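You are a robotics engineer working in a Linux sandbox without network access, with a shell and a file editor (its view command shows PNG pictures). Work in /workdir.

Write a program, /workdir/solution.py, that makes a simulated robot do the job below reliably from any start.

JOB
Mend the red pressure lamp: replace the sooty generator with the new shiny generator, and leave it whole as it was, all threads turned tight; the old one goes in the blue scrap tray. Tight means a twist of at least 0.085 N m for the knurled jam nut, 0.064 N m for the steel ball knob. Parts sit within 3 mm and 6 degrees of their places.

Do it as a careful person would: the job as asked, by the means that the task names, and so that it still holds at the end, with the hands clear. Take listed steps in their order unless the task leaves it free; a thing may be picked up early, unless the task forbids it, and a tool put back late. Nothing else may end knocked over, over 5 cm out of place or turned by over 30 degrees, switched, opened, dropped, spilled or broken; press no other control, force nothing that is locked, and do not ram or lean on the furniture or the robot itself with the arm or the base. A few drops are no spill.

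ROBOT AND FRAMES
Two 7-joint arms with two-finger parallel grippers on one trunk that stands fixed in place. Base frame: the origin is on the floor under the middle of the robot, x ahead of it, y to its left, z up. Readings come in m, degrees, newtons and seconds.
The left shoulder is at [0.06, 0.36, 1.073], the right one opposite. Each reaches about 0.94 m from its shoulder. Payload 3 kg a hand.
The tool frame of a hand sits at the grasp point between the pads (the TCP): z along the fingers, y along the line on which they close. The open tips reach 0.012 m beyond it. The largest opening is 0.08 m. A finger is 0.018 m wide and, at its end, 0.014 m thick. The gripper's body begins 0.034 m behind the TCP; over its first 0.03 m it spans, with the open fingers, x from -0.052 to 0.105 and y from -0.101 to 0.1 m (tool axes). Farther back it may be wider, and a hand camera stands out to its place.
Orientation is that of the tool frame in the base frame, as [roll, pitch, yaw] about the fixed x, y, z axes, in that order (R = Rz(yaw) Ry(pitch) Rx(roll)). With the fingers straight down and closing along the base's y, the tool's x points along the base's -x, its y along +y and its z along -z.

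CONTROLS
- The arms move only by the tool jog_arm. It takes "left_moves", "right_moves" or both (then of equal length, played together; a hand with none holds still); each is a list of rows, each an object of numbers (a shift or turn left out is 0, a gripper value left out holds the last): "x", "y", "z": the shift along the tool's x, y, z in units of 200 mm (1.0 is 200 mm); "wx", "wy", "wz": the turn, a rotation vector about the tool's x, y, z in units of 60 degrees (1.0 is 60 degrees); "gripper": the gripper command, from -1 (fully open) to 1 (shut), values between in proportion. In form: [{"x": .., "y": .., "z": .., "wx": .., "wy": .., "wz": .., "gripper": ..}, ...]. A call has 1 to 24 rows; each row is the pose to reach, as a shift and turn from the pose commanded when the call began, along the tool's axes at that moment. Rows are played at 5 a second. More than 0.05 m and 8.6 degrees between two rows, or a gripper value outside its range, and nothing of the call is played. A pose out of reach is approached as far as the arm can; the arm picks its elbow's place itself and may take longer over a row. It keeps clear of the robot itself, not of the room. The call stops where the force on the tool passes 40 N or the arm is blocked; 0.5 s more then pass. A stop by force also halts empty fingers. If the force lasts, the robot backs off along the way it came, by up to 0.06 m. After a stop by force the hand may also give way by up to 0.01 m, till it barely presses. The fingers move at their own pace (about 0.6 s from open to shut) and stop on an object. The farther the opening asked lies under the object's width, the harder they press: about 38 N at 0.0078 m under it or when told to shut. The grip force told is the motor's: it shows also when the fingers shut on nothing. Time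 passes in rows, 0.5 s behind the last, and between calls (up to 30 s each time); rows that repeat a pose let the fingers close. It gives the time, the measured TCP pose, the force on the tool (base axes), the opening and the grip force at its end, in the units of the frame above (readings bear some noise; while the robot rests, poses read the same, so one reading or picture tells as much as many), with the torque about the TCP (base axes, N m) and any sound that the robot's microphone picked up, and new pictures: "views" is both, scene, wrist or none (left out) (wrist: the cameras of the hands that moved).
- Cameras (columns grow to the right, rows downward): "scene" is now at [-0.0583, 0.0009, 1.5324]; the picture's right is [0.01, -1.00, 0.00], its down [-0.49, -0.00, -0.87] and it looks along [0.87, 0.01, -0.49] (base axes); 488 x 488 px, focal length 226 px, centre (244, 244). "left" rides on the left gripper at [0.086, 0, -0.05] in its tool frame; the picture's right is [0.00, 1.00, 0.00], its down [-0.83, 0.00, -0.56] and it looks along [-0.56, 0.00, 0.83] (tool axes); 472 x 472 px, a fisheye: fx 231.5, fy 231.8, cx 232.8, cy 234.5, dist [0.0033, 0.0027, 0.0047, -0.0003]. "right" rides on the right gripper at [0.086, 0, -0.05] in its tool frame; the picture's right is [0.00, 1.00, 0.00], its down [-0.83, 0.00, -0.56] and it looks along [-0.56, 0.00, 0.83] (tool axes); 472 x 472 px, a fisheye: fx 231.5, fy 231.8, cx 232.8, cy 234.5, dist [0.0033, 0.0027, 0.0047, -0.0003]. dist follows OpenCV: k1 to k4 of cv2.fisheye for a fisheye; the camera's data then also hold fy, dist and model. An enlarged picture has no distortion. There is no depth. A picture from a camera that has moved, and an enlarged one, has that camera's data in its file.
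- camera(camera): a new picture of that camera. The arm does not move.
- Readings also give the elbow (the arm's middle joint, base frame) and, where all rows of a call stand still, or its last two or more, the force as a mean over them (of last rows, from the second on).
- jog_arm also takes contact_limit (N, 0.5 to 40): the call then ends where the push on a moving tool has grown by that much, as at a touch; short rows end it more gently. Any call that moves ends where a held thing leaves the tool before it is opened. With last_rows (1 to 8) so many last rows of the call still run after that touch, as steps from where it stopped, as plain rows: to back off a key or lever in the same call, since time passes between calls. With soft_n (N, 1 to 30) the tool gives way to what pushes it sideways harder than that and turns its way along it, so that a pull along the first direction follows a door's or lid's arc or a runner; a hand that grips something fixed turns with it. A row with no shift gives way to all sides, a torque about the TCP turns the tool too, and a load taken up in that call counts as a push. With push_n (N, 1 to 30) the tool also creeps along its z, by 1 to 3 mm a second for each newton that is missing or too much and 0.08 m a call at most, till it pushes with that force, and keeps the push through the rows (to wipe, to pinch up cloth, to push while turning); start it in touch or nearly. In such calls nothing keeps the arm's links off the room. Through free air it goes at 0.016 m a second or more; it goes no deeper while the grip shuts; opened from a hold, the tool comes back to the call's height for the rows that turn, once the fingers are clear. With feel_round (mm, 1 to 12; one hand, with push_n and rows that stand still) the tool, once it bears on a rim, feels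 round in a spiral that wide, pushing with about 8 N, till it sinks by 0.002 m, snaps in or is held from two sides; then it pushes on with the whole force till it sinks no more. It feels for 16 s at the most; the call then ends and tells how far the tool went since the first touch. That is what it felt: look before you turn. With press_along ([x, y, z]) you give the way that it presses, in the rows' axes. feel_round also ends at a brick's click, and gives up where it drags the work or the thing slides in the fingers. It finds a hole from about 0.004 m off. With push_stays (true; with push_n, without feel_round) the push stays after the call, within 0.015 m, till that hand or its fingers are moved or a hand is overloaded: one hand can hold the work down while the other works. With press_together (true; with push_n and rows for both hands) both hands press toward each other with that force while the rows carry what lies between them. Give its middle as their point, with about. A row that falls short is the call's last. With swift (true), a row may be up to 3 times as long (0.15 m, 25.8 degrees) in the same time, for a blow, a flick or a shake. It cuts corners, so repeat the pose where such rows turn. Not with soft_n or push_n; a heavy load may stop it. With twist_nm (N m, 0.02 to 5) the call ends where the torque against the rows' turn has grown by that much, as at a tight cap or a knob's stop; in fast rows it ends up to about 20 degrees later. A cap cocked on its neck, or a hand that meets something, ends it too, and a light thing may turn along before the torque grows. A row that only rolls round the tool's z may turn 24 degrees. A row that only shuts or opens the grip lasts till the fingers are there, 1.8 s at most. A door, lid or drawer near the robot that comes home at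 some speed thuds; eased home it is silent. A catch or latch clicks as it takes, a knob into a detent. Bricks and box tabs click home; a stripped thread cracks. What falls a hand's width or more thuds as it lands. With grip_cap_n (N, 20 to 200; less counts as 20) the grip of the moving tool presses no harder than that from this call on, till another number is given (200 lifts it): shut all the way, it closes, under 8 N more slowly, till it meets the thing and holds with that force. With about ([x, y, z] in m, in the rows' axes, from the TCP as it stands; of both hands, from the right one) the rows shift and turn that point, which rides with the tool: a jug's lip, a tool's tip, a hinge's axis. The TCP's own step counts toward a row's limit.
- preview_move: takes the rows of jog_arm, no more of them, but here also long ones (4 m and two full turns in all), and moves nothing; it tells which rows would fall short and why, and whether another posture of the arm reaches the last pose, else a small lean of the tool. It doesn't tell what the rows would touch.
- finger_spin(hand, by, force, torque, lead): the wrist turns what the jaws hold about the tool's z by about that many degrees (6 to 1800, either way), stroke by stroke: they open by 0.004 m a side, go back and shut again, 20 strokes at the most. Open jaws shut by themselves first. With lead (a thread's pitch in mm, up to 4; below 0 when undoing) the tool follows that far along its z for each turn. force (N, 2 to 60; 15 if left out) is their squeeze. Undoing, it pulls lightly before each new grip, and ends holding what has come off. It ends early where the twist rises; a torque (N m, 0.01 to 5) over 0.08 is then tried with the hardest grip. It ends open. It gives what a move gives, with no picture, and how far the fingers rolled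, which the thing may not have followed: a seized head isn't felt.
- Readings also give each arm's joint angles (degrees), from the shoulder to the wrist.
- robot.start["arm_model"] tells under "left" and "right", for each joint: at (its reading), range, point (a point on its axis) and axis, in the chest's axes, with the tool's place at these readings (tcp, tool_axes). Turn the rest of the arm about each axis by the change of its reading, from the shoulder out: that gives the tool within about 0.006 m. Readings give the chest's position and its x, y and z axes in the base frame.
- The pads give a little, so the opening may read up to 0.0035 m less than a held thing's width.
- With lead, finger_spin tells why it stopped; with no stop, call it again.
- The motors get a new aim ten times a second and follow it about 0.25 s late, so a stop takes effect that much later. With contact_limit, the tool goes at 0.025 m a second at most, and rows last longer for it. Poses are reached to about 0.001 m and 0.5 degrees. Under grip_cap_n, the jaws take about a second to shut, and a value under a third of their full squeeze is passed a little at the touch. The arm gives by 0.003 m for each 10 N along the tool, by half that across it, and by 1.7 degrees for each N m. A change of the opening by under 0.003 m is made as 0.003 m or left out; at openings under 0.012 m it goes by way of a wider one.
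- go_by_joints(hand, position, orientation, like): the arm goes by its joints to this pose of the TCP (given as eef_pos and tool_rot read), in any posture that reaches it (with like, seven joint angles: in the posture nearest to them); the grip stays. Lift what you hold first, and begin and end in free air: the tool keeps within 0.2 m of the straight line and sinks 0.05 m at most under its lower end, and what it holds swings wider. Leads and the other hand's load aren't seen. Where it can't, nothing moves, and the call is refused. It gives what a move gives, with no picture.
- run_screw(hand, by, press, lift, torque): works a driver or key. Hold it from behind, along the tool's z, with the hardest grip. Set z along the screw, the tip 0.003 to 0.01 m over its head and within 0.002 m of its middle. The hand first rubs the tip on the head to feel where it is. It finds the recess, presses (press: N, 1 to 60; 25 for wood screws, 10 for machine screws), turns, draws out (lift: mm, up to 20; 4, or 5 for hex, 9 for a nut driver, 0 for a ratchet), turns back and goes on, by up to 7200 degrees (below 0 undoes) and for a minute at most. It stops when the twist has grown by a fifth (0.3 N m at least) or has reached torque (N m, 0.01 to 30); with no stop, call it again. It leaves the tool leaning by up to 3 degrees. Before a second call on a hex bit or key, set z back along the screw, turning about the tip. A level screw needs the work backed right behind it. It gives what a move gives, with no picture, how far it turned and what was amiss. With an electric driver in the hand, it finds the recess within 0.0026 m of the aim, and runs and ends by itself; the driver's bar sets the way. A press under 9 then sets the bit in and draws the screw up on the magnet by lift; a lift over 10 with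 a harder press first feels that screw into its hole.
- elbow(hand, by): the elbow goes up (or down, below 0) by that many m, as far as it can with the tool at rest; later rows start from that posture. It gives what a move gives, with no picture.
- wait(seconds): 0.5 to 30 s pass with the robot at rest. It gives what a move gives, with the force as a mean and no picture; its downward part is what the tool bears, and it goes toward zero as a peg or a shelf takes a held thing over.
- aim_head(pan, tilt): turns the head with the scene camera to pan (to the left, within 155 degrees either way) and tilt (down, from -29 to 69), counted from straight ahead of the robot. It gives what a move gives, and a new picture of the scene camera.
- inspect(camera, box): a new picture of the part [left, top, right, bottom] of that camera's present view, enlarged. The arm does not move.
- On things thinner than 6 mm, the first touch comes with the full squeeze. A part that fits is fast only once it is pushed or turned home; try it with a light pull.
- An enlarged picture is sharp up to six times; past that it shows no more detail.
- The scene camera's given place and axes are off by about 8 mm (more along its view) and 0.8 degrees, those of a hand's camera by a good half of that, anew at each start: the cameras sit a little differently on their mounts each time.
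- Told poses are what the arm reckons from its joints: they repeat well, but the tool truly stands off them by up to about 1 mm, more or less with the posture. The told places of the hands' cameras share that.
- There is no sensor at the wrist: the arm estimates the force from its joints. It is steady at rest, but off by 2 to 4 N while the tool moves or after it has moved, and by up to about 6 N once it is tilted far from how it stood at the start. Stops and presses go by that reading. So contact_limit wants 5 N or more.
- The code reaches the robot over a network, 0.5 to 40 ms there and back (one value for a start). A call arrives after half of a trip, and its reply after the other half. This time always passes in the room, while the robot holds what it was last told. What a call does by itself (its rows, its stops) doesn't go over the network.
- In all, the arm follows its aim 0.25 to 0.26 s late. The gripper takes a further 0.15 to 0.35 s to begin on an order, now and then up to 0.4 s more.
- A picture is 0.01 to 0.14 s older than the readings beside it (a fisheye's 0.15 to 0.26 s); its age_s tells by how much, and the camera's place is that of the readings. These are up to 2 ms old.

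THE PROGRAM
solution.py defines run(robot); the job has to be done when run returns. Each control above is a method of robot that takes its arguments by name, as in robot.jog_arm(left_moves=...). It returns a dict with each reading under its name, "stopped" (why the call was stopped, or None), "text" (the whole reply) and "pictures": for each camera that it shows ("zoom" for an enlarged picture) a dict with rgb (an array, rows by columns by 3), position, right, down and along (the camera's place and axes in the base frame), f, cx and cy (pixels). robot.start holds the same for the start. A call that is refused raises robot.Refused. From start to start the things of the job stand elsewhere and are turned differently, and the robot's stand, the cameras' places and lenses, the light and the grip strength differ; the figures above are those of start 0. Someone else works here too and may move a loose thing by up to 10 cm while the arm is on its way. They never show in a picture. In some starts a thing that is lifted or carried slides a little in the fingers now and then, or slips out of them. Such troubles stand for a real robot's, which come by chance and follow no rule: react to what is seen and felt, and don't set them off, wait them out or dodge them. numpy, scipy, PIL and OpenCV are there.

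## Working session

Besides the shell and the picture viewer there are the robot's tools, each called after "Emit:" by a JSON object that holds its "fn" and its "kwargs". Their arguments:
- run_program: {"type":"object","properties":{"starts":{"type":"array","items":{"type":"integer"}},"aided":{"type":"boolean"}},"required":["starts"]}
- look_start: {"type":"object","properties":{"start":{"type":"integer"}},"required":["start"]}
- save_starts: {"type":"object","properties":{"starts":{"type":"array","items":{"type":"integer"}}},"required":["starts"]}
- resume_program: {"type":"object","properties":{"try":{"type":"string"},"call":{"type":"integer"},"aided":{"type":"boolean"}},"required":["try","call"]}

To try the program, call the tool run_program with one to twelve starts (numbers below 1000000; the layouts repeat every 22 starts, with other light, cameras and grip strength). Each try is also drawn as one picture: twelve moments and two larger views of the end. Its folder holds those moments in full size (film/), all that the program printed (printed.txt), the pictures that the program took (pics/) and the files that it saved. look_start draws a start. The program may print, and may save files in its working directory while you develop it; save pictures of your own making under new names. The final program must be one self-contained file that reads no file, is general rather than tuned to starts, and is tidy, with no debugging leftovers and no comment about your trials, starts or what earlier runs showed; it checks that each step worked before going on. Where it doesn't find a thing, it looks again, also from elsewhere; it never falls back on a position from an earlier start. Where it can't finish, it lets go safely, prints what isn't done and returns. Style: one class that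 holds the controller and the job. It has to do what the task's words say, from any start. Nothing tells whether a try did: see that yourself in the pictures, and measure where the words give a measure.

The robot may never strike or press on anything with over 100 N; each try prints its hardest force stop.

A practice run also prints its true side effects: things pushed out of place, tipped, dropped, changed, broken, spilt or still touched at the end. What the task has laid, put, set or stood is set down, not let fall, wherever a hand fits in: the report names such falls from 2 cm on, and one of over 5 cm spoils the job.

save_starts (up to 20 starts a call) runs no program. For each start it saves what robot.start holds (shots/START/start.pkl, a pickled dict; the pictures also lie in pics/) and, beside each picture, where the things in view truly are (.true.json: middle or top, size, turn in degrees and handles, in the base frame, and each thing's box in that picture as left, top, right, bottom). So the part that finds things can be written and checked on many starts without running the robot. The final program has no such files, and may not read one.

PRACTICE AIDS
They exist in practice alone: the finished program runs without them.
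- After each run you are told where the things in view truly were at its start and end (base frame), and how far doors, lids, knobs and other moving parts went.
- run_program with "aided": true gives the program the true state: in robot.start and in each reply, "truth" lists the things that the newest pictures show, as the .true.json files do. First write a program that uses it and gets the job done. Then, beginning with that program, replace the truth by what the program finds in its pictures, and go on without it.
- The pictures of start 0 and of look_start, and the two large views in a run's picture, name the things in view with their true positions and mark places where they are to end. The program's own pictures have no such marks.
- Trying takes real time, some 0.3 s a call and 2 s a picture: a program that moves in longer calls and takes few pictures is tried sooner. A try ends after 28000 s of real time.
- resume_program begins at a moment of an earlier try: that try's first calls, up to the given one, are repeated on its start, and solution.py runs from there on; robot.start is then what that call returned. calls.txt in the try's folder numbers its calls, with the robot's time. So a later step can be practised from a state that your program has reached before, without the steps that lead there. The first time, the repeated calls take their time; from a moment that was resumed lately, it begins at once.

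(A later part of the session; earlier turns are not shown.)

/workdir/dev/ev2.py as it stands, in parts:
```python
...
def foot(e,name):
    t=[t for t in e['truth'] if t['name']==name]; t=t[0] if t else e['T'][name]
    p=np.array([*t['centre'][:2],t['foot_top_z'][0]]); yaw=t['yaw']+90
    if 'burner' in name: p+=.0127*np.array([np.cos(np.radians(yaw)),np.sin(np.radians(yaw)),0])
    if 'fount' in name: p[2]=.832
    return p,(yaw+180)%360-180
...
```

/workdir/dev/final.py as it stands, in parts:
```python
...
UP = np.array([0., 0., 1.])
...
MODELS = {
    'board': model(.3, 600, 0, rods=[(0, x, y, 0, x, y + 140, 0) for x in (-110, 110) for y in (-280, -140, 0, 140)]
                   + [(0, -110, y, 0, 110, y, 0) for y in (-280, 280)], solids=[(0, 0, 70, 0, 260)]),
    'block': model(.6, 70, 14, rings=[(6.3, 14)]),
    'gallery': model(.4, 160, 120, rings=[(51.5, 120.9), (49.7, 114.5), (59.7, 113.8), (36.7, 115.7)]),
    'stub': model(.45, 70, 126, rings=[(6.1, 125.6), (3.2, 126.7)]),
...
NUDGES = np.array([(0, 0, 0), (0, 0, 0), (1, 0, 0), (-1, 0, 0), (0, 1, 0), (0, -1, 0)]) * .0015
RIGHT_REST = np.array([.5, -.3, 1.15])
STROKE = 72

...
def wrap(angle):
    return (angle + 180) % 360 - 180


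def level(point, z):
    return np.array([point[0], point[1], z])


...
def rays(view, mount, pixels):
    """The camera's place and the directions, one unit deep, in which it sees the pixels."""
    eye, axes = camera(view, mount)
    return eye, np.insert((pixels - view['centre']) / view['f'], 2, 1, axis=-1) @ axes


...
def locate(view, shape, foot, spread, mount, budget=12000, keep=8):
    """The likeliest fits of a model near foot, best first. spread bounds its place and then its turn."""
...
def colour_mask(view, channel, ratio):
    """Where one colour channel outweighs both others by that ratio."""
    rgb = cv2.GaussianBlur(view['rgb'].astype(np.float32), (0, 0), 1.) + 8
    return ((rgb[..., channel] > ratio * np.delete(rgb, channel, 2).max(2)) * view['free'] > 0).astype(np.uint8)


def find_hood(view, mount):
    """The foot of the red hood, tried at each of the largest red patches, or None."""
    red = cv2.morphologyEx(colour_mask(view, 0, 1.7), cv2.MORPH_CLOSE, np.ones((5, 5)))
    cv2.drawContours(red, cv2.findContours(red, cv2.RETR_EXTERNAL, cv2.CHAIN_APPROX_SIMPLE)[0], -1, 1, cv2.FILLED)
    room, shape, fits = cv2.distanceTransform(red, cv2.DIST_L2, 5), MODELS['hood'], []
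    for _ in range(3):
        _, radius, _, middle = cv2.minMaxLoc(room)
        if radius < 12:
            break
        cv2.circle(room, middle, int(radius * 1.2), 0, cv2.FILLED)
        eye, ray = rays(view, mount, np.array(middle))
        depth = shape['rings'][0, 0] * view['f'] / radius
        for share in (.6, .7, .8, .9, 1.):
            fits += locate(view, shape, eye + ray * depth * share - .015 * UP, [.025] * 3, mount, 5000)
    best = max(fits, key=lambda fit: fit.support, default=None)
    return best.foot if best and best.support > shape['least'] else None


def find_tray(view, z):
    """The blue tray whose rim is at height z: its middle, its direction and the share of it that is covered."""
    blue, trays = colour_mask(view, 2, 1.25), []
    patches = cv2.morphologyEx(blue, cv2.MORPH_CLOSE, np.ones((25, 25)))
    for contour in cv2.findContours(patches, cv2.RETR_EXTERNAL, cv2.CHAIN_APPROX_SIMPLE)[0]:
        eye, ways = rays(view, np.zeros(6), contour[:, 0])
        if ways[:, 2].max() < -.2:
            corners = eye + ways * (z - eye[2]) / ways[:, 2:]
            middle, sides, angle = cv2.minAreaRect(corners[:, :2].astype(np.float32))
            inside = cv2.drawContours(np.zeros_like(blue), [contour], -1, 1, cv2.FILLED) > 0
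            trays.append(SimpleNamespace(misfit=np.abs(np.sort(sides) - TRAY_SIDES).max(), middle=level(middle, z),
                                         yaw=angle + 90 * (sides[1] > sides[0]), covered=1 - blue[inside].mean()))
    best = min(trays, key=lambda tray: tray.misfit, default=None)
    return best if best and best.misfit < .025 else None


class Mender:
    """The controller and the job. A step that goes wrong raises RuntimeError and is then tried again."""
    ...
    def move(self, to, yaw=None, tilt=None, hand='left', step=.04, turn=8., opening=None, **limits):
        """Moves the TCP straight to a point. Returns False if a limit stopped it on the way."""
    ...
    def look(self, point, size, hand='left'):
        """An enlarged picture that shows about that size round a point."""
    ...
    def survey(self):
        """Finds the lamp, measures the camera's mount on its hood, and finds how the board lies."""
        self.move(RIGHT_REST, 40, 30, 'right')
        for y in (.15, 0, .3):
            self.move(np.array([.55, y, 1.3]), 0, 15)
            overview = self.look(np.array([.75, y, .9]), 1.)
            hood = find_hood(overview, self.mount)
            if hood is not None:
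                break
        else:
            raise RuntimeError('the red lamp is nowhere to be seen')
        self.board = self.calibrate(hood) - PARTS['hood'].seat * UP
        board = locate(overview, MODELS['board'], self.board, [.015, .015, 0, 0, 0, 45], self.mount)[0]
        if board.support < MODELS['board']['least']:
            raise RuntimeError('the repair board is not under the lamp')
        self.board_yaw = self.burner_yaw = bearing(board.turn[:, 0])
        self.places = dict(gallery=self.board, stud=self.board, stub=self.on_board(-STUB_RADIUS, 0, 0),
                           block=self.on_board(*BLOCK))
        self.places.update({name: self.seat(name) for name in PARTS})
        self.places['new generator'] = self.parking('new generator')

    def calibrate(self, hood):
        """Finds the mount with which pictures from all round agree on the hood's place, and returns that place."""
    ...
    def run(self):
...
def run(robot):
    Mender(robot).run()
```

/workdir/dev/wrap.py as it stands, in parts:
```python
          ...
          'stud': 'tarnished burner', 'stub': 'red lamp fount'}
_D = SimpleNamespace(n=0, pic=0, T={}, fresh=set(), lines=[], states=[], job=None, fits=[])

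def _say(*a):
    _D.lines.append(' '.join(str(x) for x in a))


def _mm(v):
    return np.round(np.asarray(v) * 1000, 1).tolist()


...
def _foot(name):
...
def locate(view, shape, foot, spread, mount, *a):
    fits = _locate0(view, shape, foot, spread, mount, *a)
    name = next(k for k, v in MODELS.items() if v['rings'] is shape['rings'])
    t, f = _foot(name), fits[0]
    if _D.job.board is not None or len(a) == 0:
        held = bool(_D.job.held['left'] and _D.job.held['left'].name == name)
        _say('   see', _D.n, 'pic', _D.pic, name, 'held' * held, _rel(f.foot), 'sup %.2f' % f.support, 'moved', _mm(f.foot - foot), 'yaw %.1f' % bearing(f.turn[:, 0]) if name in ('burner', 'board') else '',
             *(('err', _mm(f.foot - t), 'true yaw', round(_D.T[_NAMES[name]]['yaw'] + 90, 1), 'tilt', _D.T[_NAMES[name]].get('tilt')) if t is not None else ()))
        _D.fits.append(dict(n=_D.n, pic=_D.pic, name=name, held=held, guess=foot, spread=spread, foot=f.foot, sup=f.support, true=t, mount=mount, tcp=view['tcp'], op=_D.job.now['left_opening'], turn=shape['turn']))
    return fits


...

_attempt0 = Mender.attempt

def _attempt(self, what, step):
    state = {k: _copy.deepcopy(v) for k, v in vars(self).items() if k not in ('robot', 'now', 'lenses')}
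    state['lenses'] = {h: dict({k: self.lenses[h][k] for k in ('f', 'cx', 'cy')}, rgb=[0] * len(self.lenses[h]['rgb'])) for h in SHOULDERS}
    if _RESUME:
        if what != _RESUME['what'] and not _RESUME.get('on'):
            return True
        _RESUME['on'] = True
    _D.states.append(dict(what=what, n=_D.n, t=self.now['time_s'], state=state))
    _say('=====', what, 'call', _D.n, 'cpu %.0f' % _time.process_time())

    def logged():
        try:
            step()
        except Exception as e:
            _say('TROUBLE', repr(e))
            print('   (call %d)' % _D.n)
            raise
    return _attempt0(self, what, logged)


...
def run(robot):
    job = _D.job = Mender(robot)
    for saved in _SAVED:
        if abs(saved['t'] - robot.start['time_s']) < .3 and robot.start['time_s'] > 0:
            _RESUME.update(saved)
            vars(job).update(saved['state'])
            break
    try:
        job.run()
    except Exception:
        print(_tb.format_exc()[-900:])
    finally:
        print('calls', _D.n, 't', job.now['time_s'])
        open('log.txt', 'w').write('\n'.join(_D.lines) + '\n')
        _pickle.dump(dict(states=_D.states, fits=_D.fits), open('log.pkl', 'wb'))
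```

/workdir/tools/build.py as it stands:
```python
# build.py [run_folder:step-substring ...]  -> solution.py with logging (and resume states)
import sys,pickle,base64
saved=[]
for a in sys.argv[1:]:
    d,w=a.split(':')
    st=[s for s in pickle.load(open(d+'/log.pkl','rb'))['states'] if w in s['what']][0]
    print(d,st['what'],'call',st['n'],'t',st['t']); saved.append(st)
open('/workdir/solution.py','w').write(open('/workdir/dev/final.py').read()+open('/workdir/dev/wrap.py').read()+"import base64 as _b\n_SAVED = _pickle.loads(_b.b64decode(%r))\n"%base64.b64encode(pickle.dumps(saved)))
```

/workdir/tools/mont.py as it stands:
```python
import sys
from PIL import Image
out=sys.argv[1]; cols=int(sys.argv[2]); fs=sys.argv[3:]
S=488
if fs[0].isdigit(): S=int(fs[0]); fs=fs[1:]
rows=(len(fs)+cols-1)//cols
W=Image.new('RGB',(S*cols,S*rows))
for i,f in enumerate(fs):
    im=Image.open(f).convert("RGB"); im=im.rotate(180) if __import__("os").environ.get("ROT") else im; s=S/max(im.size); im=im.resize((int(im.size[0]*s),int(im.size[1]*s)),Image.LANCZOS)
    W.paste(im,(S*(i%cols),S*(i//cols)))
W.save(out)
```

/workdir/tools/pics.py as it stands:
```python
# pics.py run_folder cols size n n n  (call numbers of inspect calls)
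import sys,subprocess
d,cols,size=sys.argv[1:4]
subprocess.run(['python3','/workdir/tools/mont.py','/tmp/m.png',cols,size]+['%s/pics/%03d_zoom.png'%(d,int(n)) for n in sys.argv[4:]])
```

View /tmp/m.png

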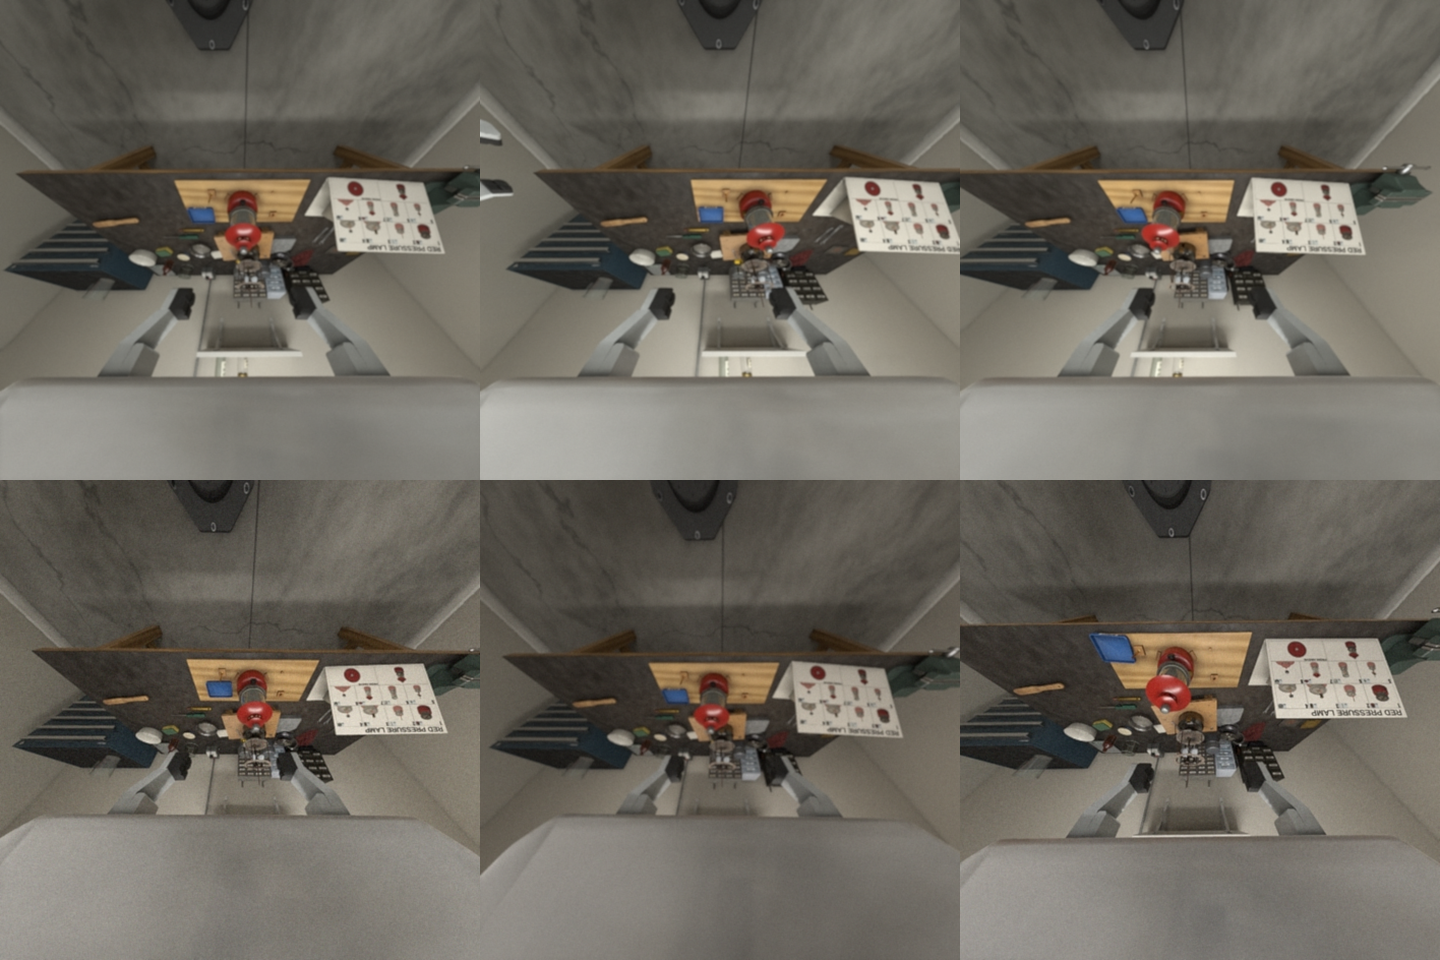

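```bash
cd /workdir; ls runs/041_start18/pics | grep png | tr '\n' ' '; echo; ls runs/041_start6/pics | grep png | tr '\n' ' '; sed -n 355,365p runs/041_start18/calls.txt | cut -c1-150; python3 tools/pics.py runs/041_start18 3 472 360 367 374 389 390 391
```

```text
000_left.png 000_right.png 000_scene.png 005_zoom.png 008_zoom.png 012_zoom.png 015_zoom.png 019_zoom.png 023_zoom.png 026_zoom.png 030_zoom.png 033_zoom.png 038_zoom.png 052_zoom.png 057_zoom.png 064_zoom.png 070_zoom.png 078_zoom.png 083_zoom.png 090_zoom.png 095_zoom.png 101_zoom.png 110_zoom.png 114_zoom.png 115_zoom.png 123_zoom.png 128_zoom.png 147_zoom.png 152_zoom.png 153_zoom.png 160_zoom.png 166_zoom.png 169_zoom.png 177_zoom.png 182_zoom.png 189_zoom.png 195_zoom.png 295_zoom.png 302_zoom.png 306_zoom.png 313_zoom.png 327_zoom.png 331_zoom.png 338_zoom.png 347_zoom.png 355_zoom.png 359_zoom.png 360_zoom.png 367_zoom.png 374_zoom.png 384_zoom.png 389_zoom.png 390_zoom.png 391_zoom.png 392_zoom.png 393_zoom.png 397_zoom.png 398_zoom.png 399_zoom.png 400_zoom.png 401_zoom.png 405_zoom.png 406_zoom.png 407_zoom.png 408_zoom.png 409_zoom.png 410_zoom.png 411_zoom.png 412_zoom.png 413_zoom.png 417_zoom.png 418_zoom.png 419_zoom.png 420_zoom.png 421_zoom.png 422_zoom.png 423_zoom.png 424_zoom.png 425_zoom.png 430_zoom.png 435_zoom.png 436_zoom.png 437_zoom.png 438_zoom.png 439_zoom.png 440_zoom.png 444_zoom.png 445_zoom.png 446_zoom.png 447_zoom.png 451_zoom.png 452_zoom.png 453_zoom.png 454_zoom.png 455_zoom.png 456_zoom.png 457_zoom.png 458_zoom.png 459_zoom.png 463_zoom.png 464_zoom.png 465_zoom.png 466_zoom.png 467_zoom.png 468_zoom.png 469_zoom.png 470_zoom.png 471_zoom.png 475_zoom.png 480_zoom.png 481_zoom.png 482_zoom.png 483_zoom.png 484_zoom.png 489_zoom.png 490_zoom.png 491_zoom.png 492_zoom.png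 496_zoom.png 497_zoom.png 498_zoom.png 499_zoom.png 500_zoom.png 501_zoom.png 502_zoom.png 503_zoom.png 504_zoom.png 508_zoom.png 509_zoom.png 510_zoom.png 511_zoom.png 512_zoom.png 513_zoom.png 514_zoom.png 515_zoom.png 516_zoom.png 
000_left.png 000_right.png 000_scene.png 004_zoom.png 008_zoom.png 011_zoom.png 015_zoom.png 019_zoom.png 022_zoom.png 026_zoom.png 029_zoom.png 034_zoom.png 048_zoom.png 053_zoom.png 060_zoom.png 066_zoom.png 074_zoom.png 079_zoom.png 086_zoom.png 091_zoom.png 097_zoom.png 106_zoom.png 110_zoom.png 111_zoom.png 119_zoom.png 124_zoom.png 143_zoom.png 148_zoom.png 149_zoom.png 157_zoom.png 162_zoom.png 165_zoom.png 173_zoom.png 178_zoom.png 185_zoom.png 191_zoom.png 291_zoom.png 298_zoom.png 302_zoom.png 309_zoom.png 323_zoom.png 327_zoom.png 334_zoom.png 343_zoom.png 351_zoom.png 355_zoom.png 356_zoom.png 363_zoom.png 370_zoom.png 378_zoom.png 382_zoom.png 383_zoom.png 389_zoom.png 395_zoom.png 402_zoom.png 408_zoom.png 414_zoom.png 420_zoom.png 426_zoom.png 433_zoom.png 439_zoom.png 445_zoom.png 451_zoom.png 457_zoom.png 464_zoom.png 470_zoom.png 476_zoom.png 482_zoom.png 488_zoom.png 494_zoom.png 497_zoom.png 500_zoom.png 506_zoom.png 509_zoom.png 512_zoom.png 518_zoom.png 521_zoom.png 525_zoom.png 531_zoom.png 535_zoom.png 538_zoom.png 547_zoom.png 548_zoom.png 555_zoom.png 564_zoom.png 568_zoom.png 569_zoom.png 576_zoom.png 581_zoom.png 589_zoom.png 594_zoom.png 595_zoom.png 606_zoom.png 610_zoom.png 618_zoom.png 622_zoom.png 623_zoom.png 630_zoom.png 635_zoom.png 644_zoom.png 648_zoom.png 655_zoom.png 662_zoom.png 670_zoom.png 674_zoom.png 675_zoom.png 686_zoom.png 355 714.7 s inspect
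356 715.9 s jog_arm
357 717.6 s jog_arm
358 718.3 s jog_arm
359 719.3 s wait
360 719.3 s inspect
361 719.4 s inspect
362 719.8 s inspect
363 719.9 s inspect
364 720.0 s inspect
365 722.8 s jog_arm
```

View /tmp/m.png

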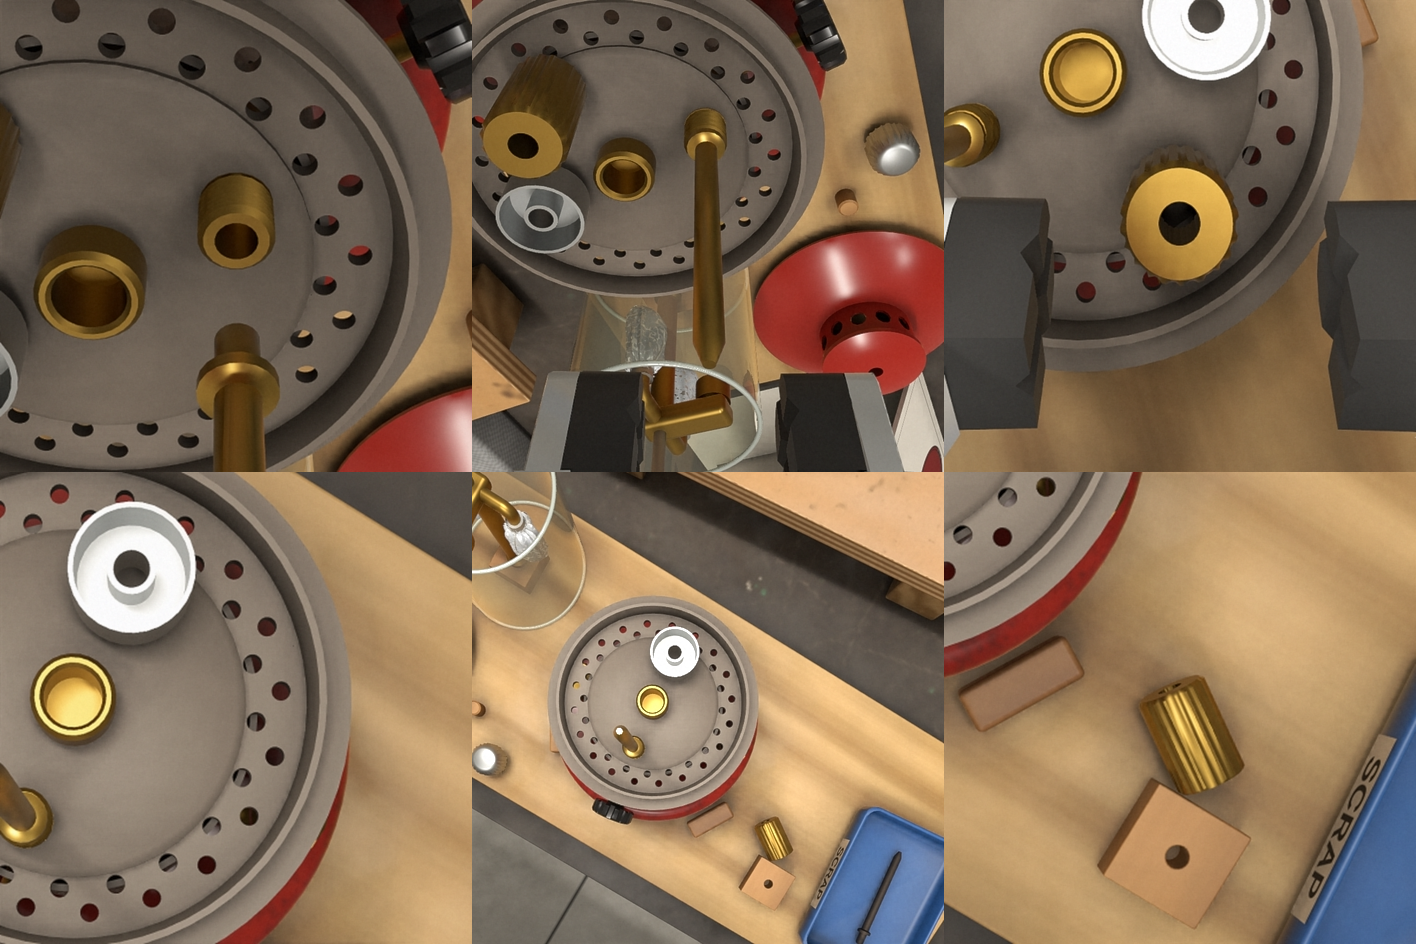

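```bash
cd /workdir; python3 - <<'EOF'
s=open('dev/final.py').read()
a=s.index("def find_hood(view, mount):"); b=s.index("def find_tray(view, z):")
s=s[:a]+'''def red_patches(view, mount):
    """The camera's place and the ways to the largest red patches, each as long as if the patch were the hood."""
    red = cv2.morphologyEx(colour_mask(view, 0, 1.7), cv2.MORPH_CLOSE, np.ones((5, 5)))
    cv2.drawContours(red, cv2.findContours(red, cv2.RETR_EXTERNAL, cv2.CHAIN_APPROX_SIMPLE)[0], -1, 1, cv2.FILLED)
    inside = cv2.distanceTransform(red, cv2.DIST_L2, 5)
    for _ in range(3):
        _, radius, _, middle = cv2.minMaxLoc(inside)
        if radius > view['f'] / 40:
            cv2.circle(inside, middle, int(radius * 1.5), 0, cv2.FILLED)
            eye, ray = rays(view, mount, np.array(middle))
            yield eye, ray * MODELS['hood']['rings'][0, 0] * view['f'] / radius


def find_hood(views, mount):
    """The foot of the red hood, tried at the red patches of some pictures, or None."""
    fits = [locate(view, MODELS['hood'], eye + way * share - .015 * UP, [.03] * 3, mount, 5000)[0]
            for view in views for eye, way in red_patches(view, mount) for share in (.6, .72, .85, 1.)]
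    best = max(fits, key=lambda fit: fit.support, default=None)
    return best.foot if best and best.support > MODELS['hood']['least'] else None


'''+s[b:]
a=s.index("        for y in (.15, 0, .3):"); b=s.index("        self.board = self.calibrate(hood)")
s=s[:a]+'''        for y in (.15, 0, .3):
            self.move(np.array([.55, y, LOOKOUT]), 0, 15)
            overview = self.look(np.array([.7, y, .9]), .8)
            closer = [self.look(eye + way, .4) for eye, way in red_patches(overview, self.mount)]
            guess = find_hood(closer, self.mount)
            if guess is not None:
                self.move(level(guess, LOOKOUT))
                hood = find_hood([self.look(guess, .25)], self.mount)
                if hood is not None and np.linalg.norm(hood - guess) < .025:
                    break
        else:
            raise RuntimeError('the red lamp is nowhere to be seen')
'''+s[b:]
s=s.replace("RIGHT_REST = np.array([.5, -.3, 1.15])\n","LOOKOUT, RIGHT_REST = 1.3, np.array([.5, -.3, 1.15])\n")
open('dev/final.py','w').write(s)
w=open('dev/wrap.py').read()
w=w.replace("    _D.states.append(dict(what","    if _STOP and _STOP in what:\n        raise SystemError('stop')\n    _D.states.append(dict(what")
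w=w.replace("    except Exception:\n        print(_tb","    except SystemError:\n        pass\n    except Exception:\n        print(_tb")
w=w.replace("_attempt0 = Mender.attempt","""_hood0 = find_hood


def find_hood(views, mount):
    c = _time.process_time(); _D.best = []
    h = _hood0(views, mount)
    _say('   hood', _D.n, len(views), h is not None and _mm(h - _foot('hood')) if _foot('hood') is not None else h, sorted(_D.best)[::-1][:12], 'cpu %.1f' % (_time.process_time() - c))
    return h


_attempt0 = Mender.attempt""")
w=w.replace("    t, f = _foot(name), fits[0]\n","    t, f = _foot(name), fits[0]\n    _D.best.append((round(float(f.support), 2), round(float(f.foot[2]), 2)))\n").replace("fits=[])","fits=[], best=[])")
open('dev/wrap.py','w').write(w)
b=open('tools/build.py').read()
b=b.replace("import sys,pickle,base64","import sys,pickle,base64,os").replace('+"import base64 as _b','+(open(os.environ["EXTRA"]).read() if "EXTRA" in os.environ else "")+"_STOP = %r\\n"%os.environ.get("STOP")+"import base64 as _b')
open('tools/build.py','w').write(b)
EOF
cat > tools/pics.py <<'EOF'
# pics.py run_folder cols size n n n  (ordinals of zoom pictures, as in log.txt)
import sys,subprocess,glob
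d,cols,size=sys.argv[1:4]
fs=sorted(glob.glob(d+'/pics/*_zoom.png'),key=lambda f:int(f.split('/')[-1].split('_')[0]))
subprocess.run(['python3','/workdir/tools/mont.py','/tmp/m.png',cols,size]+[fs[int(n)-1] for n in sys.argv[4:]])
EOF
STOP="take off the knob" python3 tools/build.py; tail -3 solution.py | cut -c1-100; python3 -c "import solution"
```

```text
_STOP = 'take off the knob'
import base64 as _b
_SAVED = _pickle.loads(_b.b64decode(b'gARdlC4='))
```

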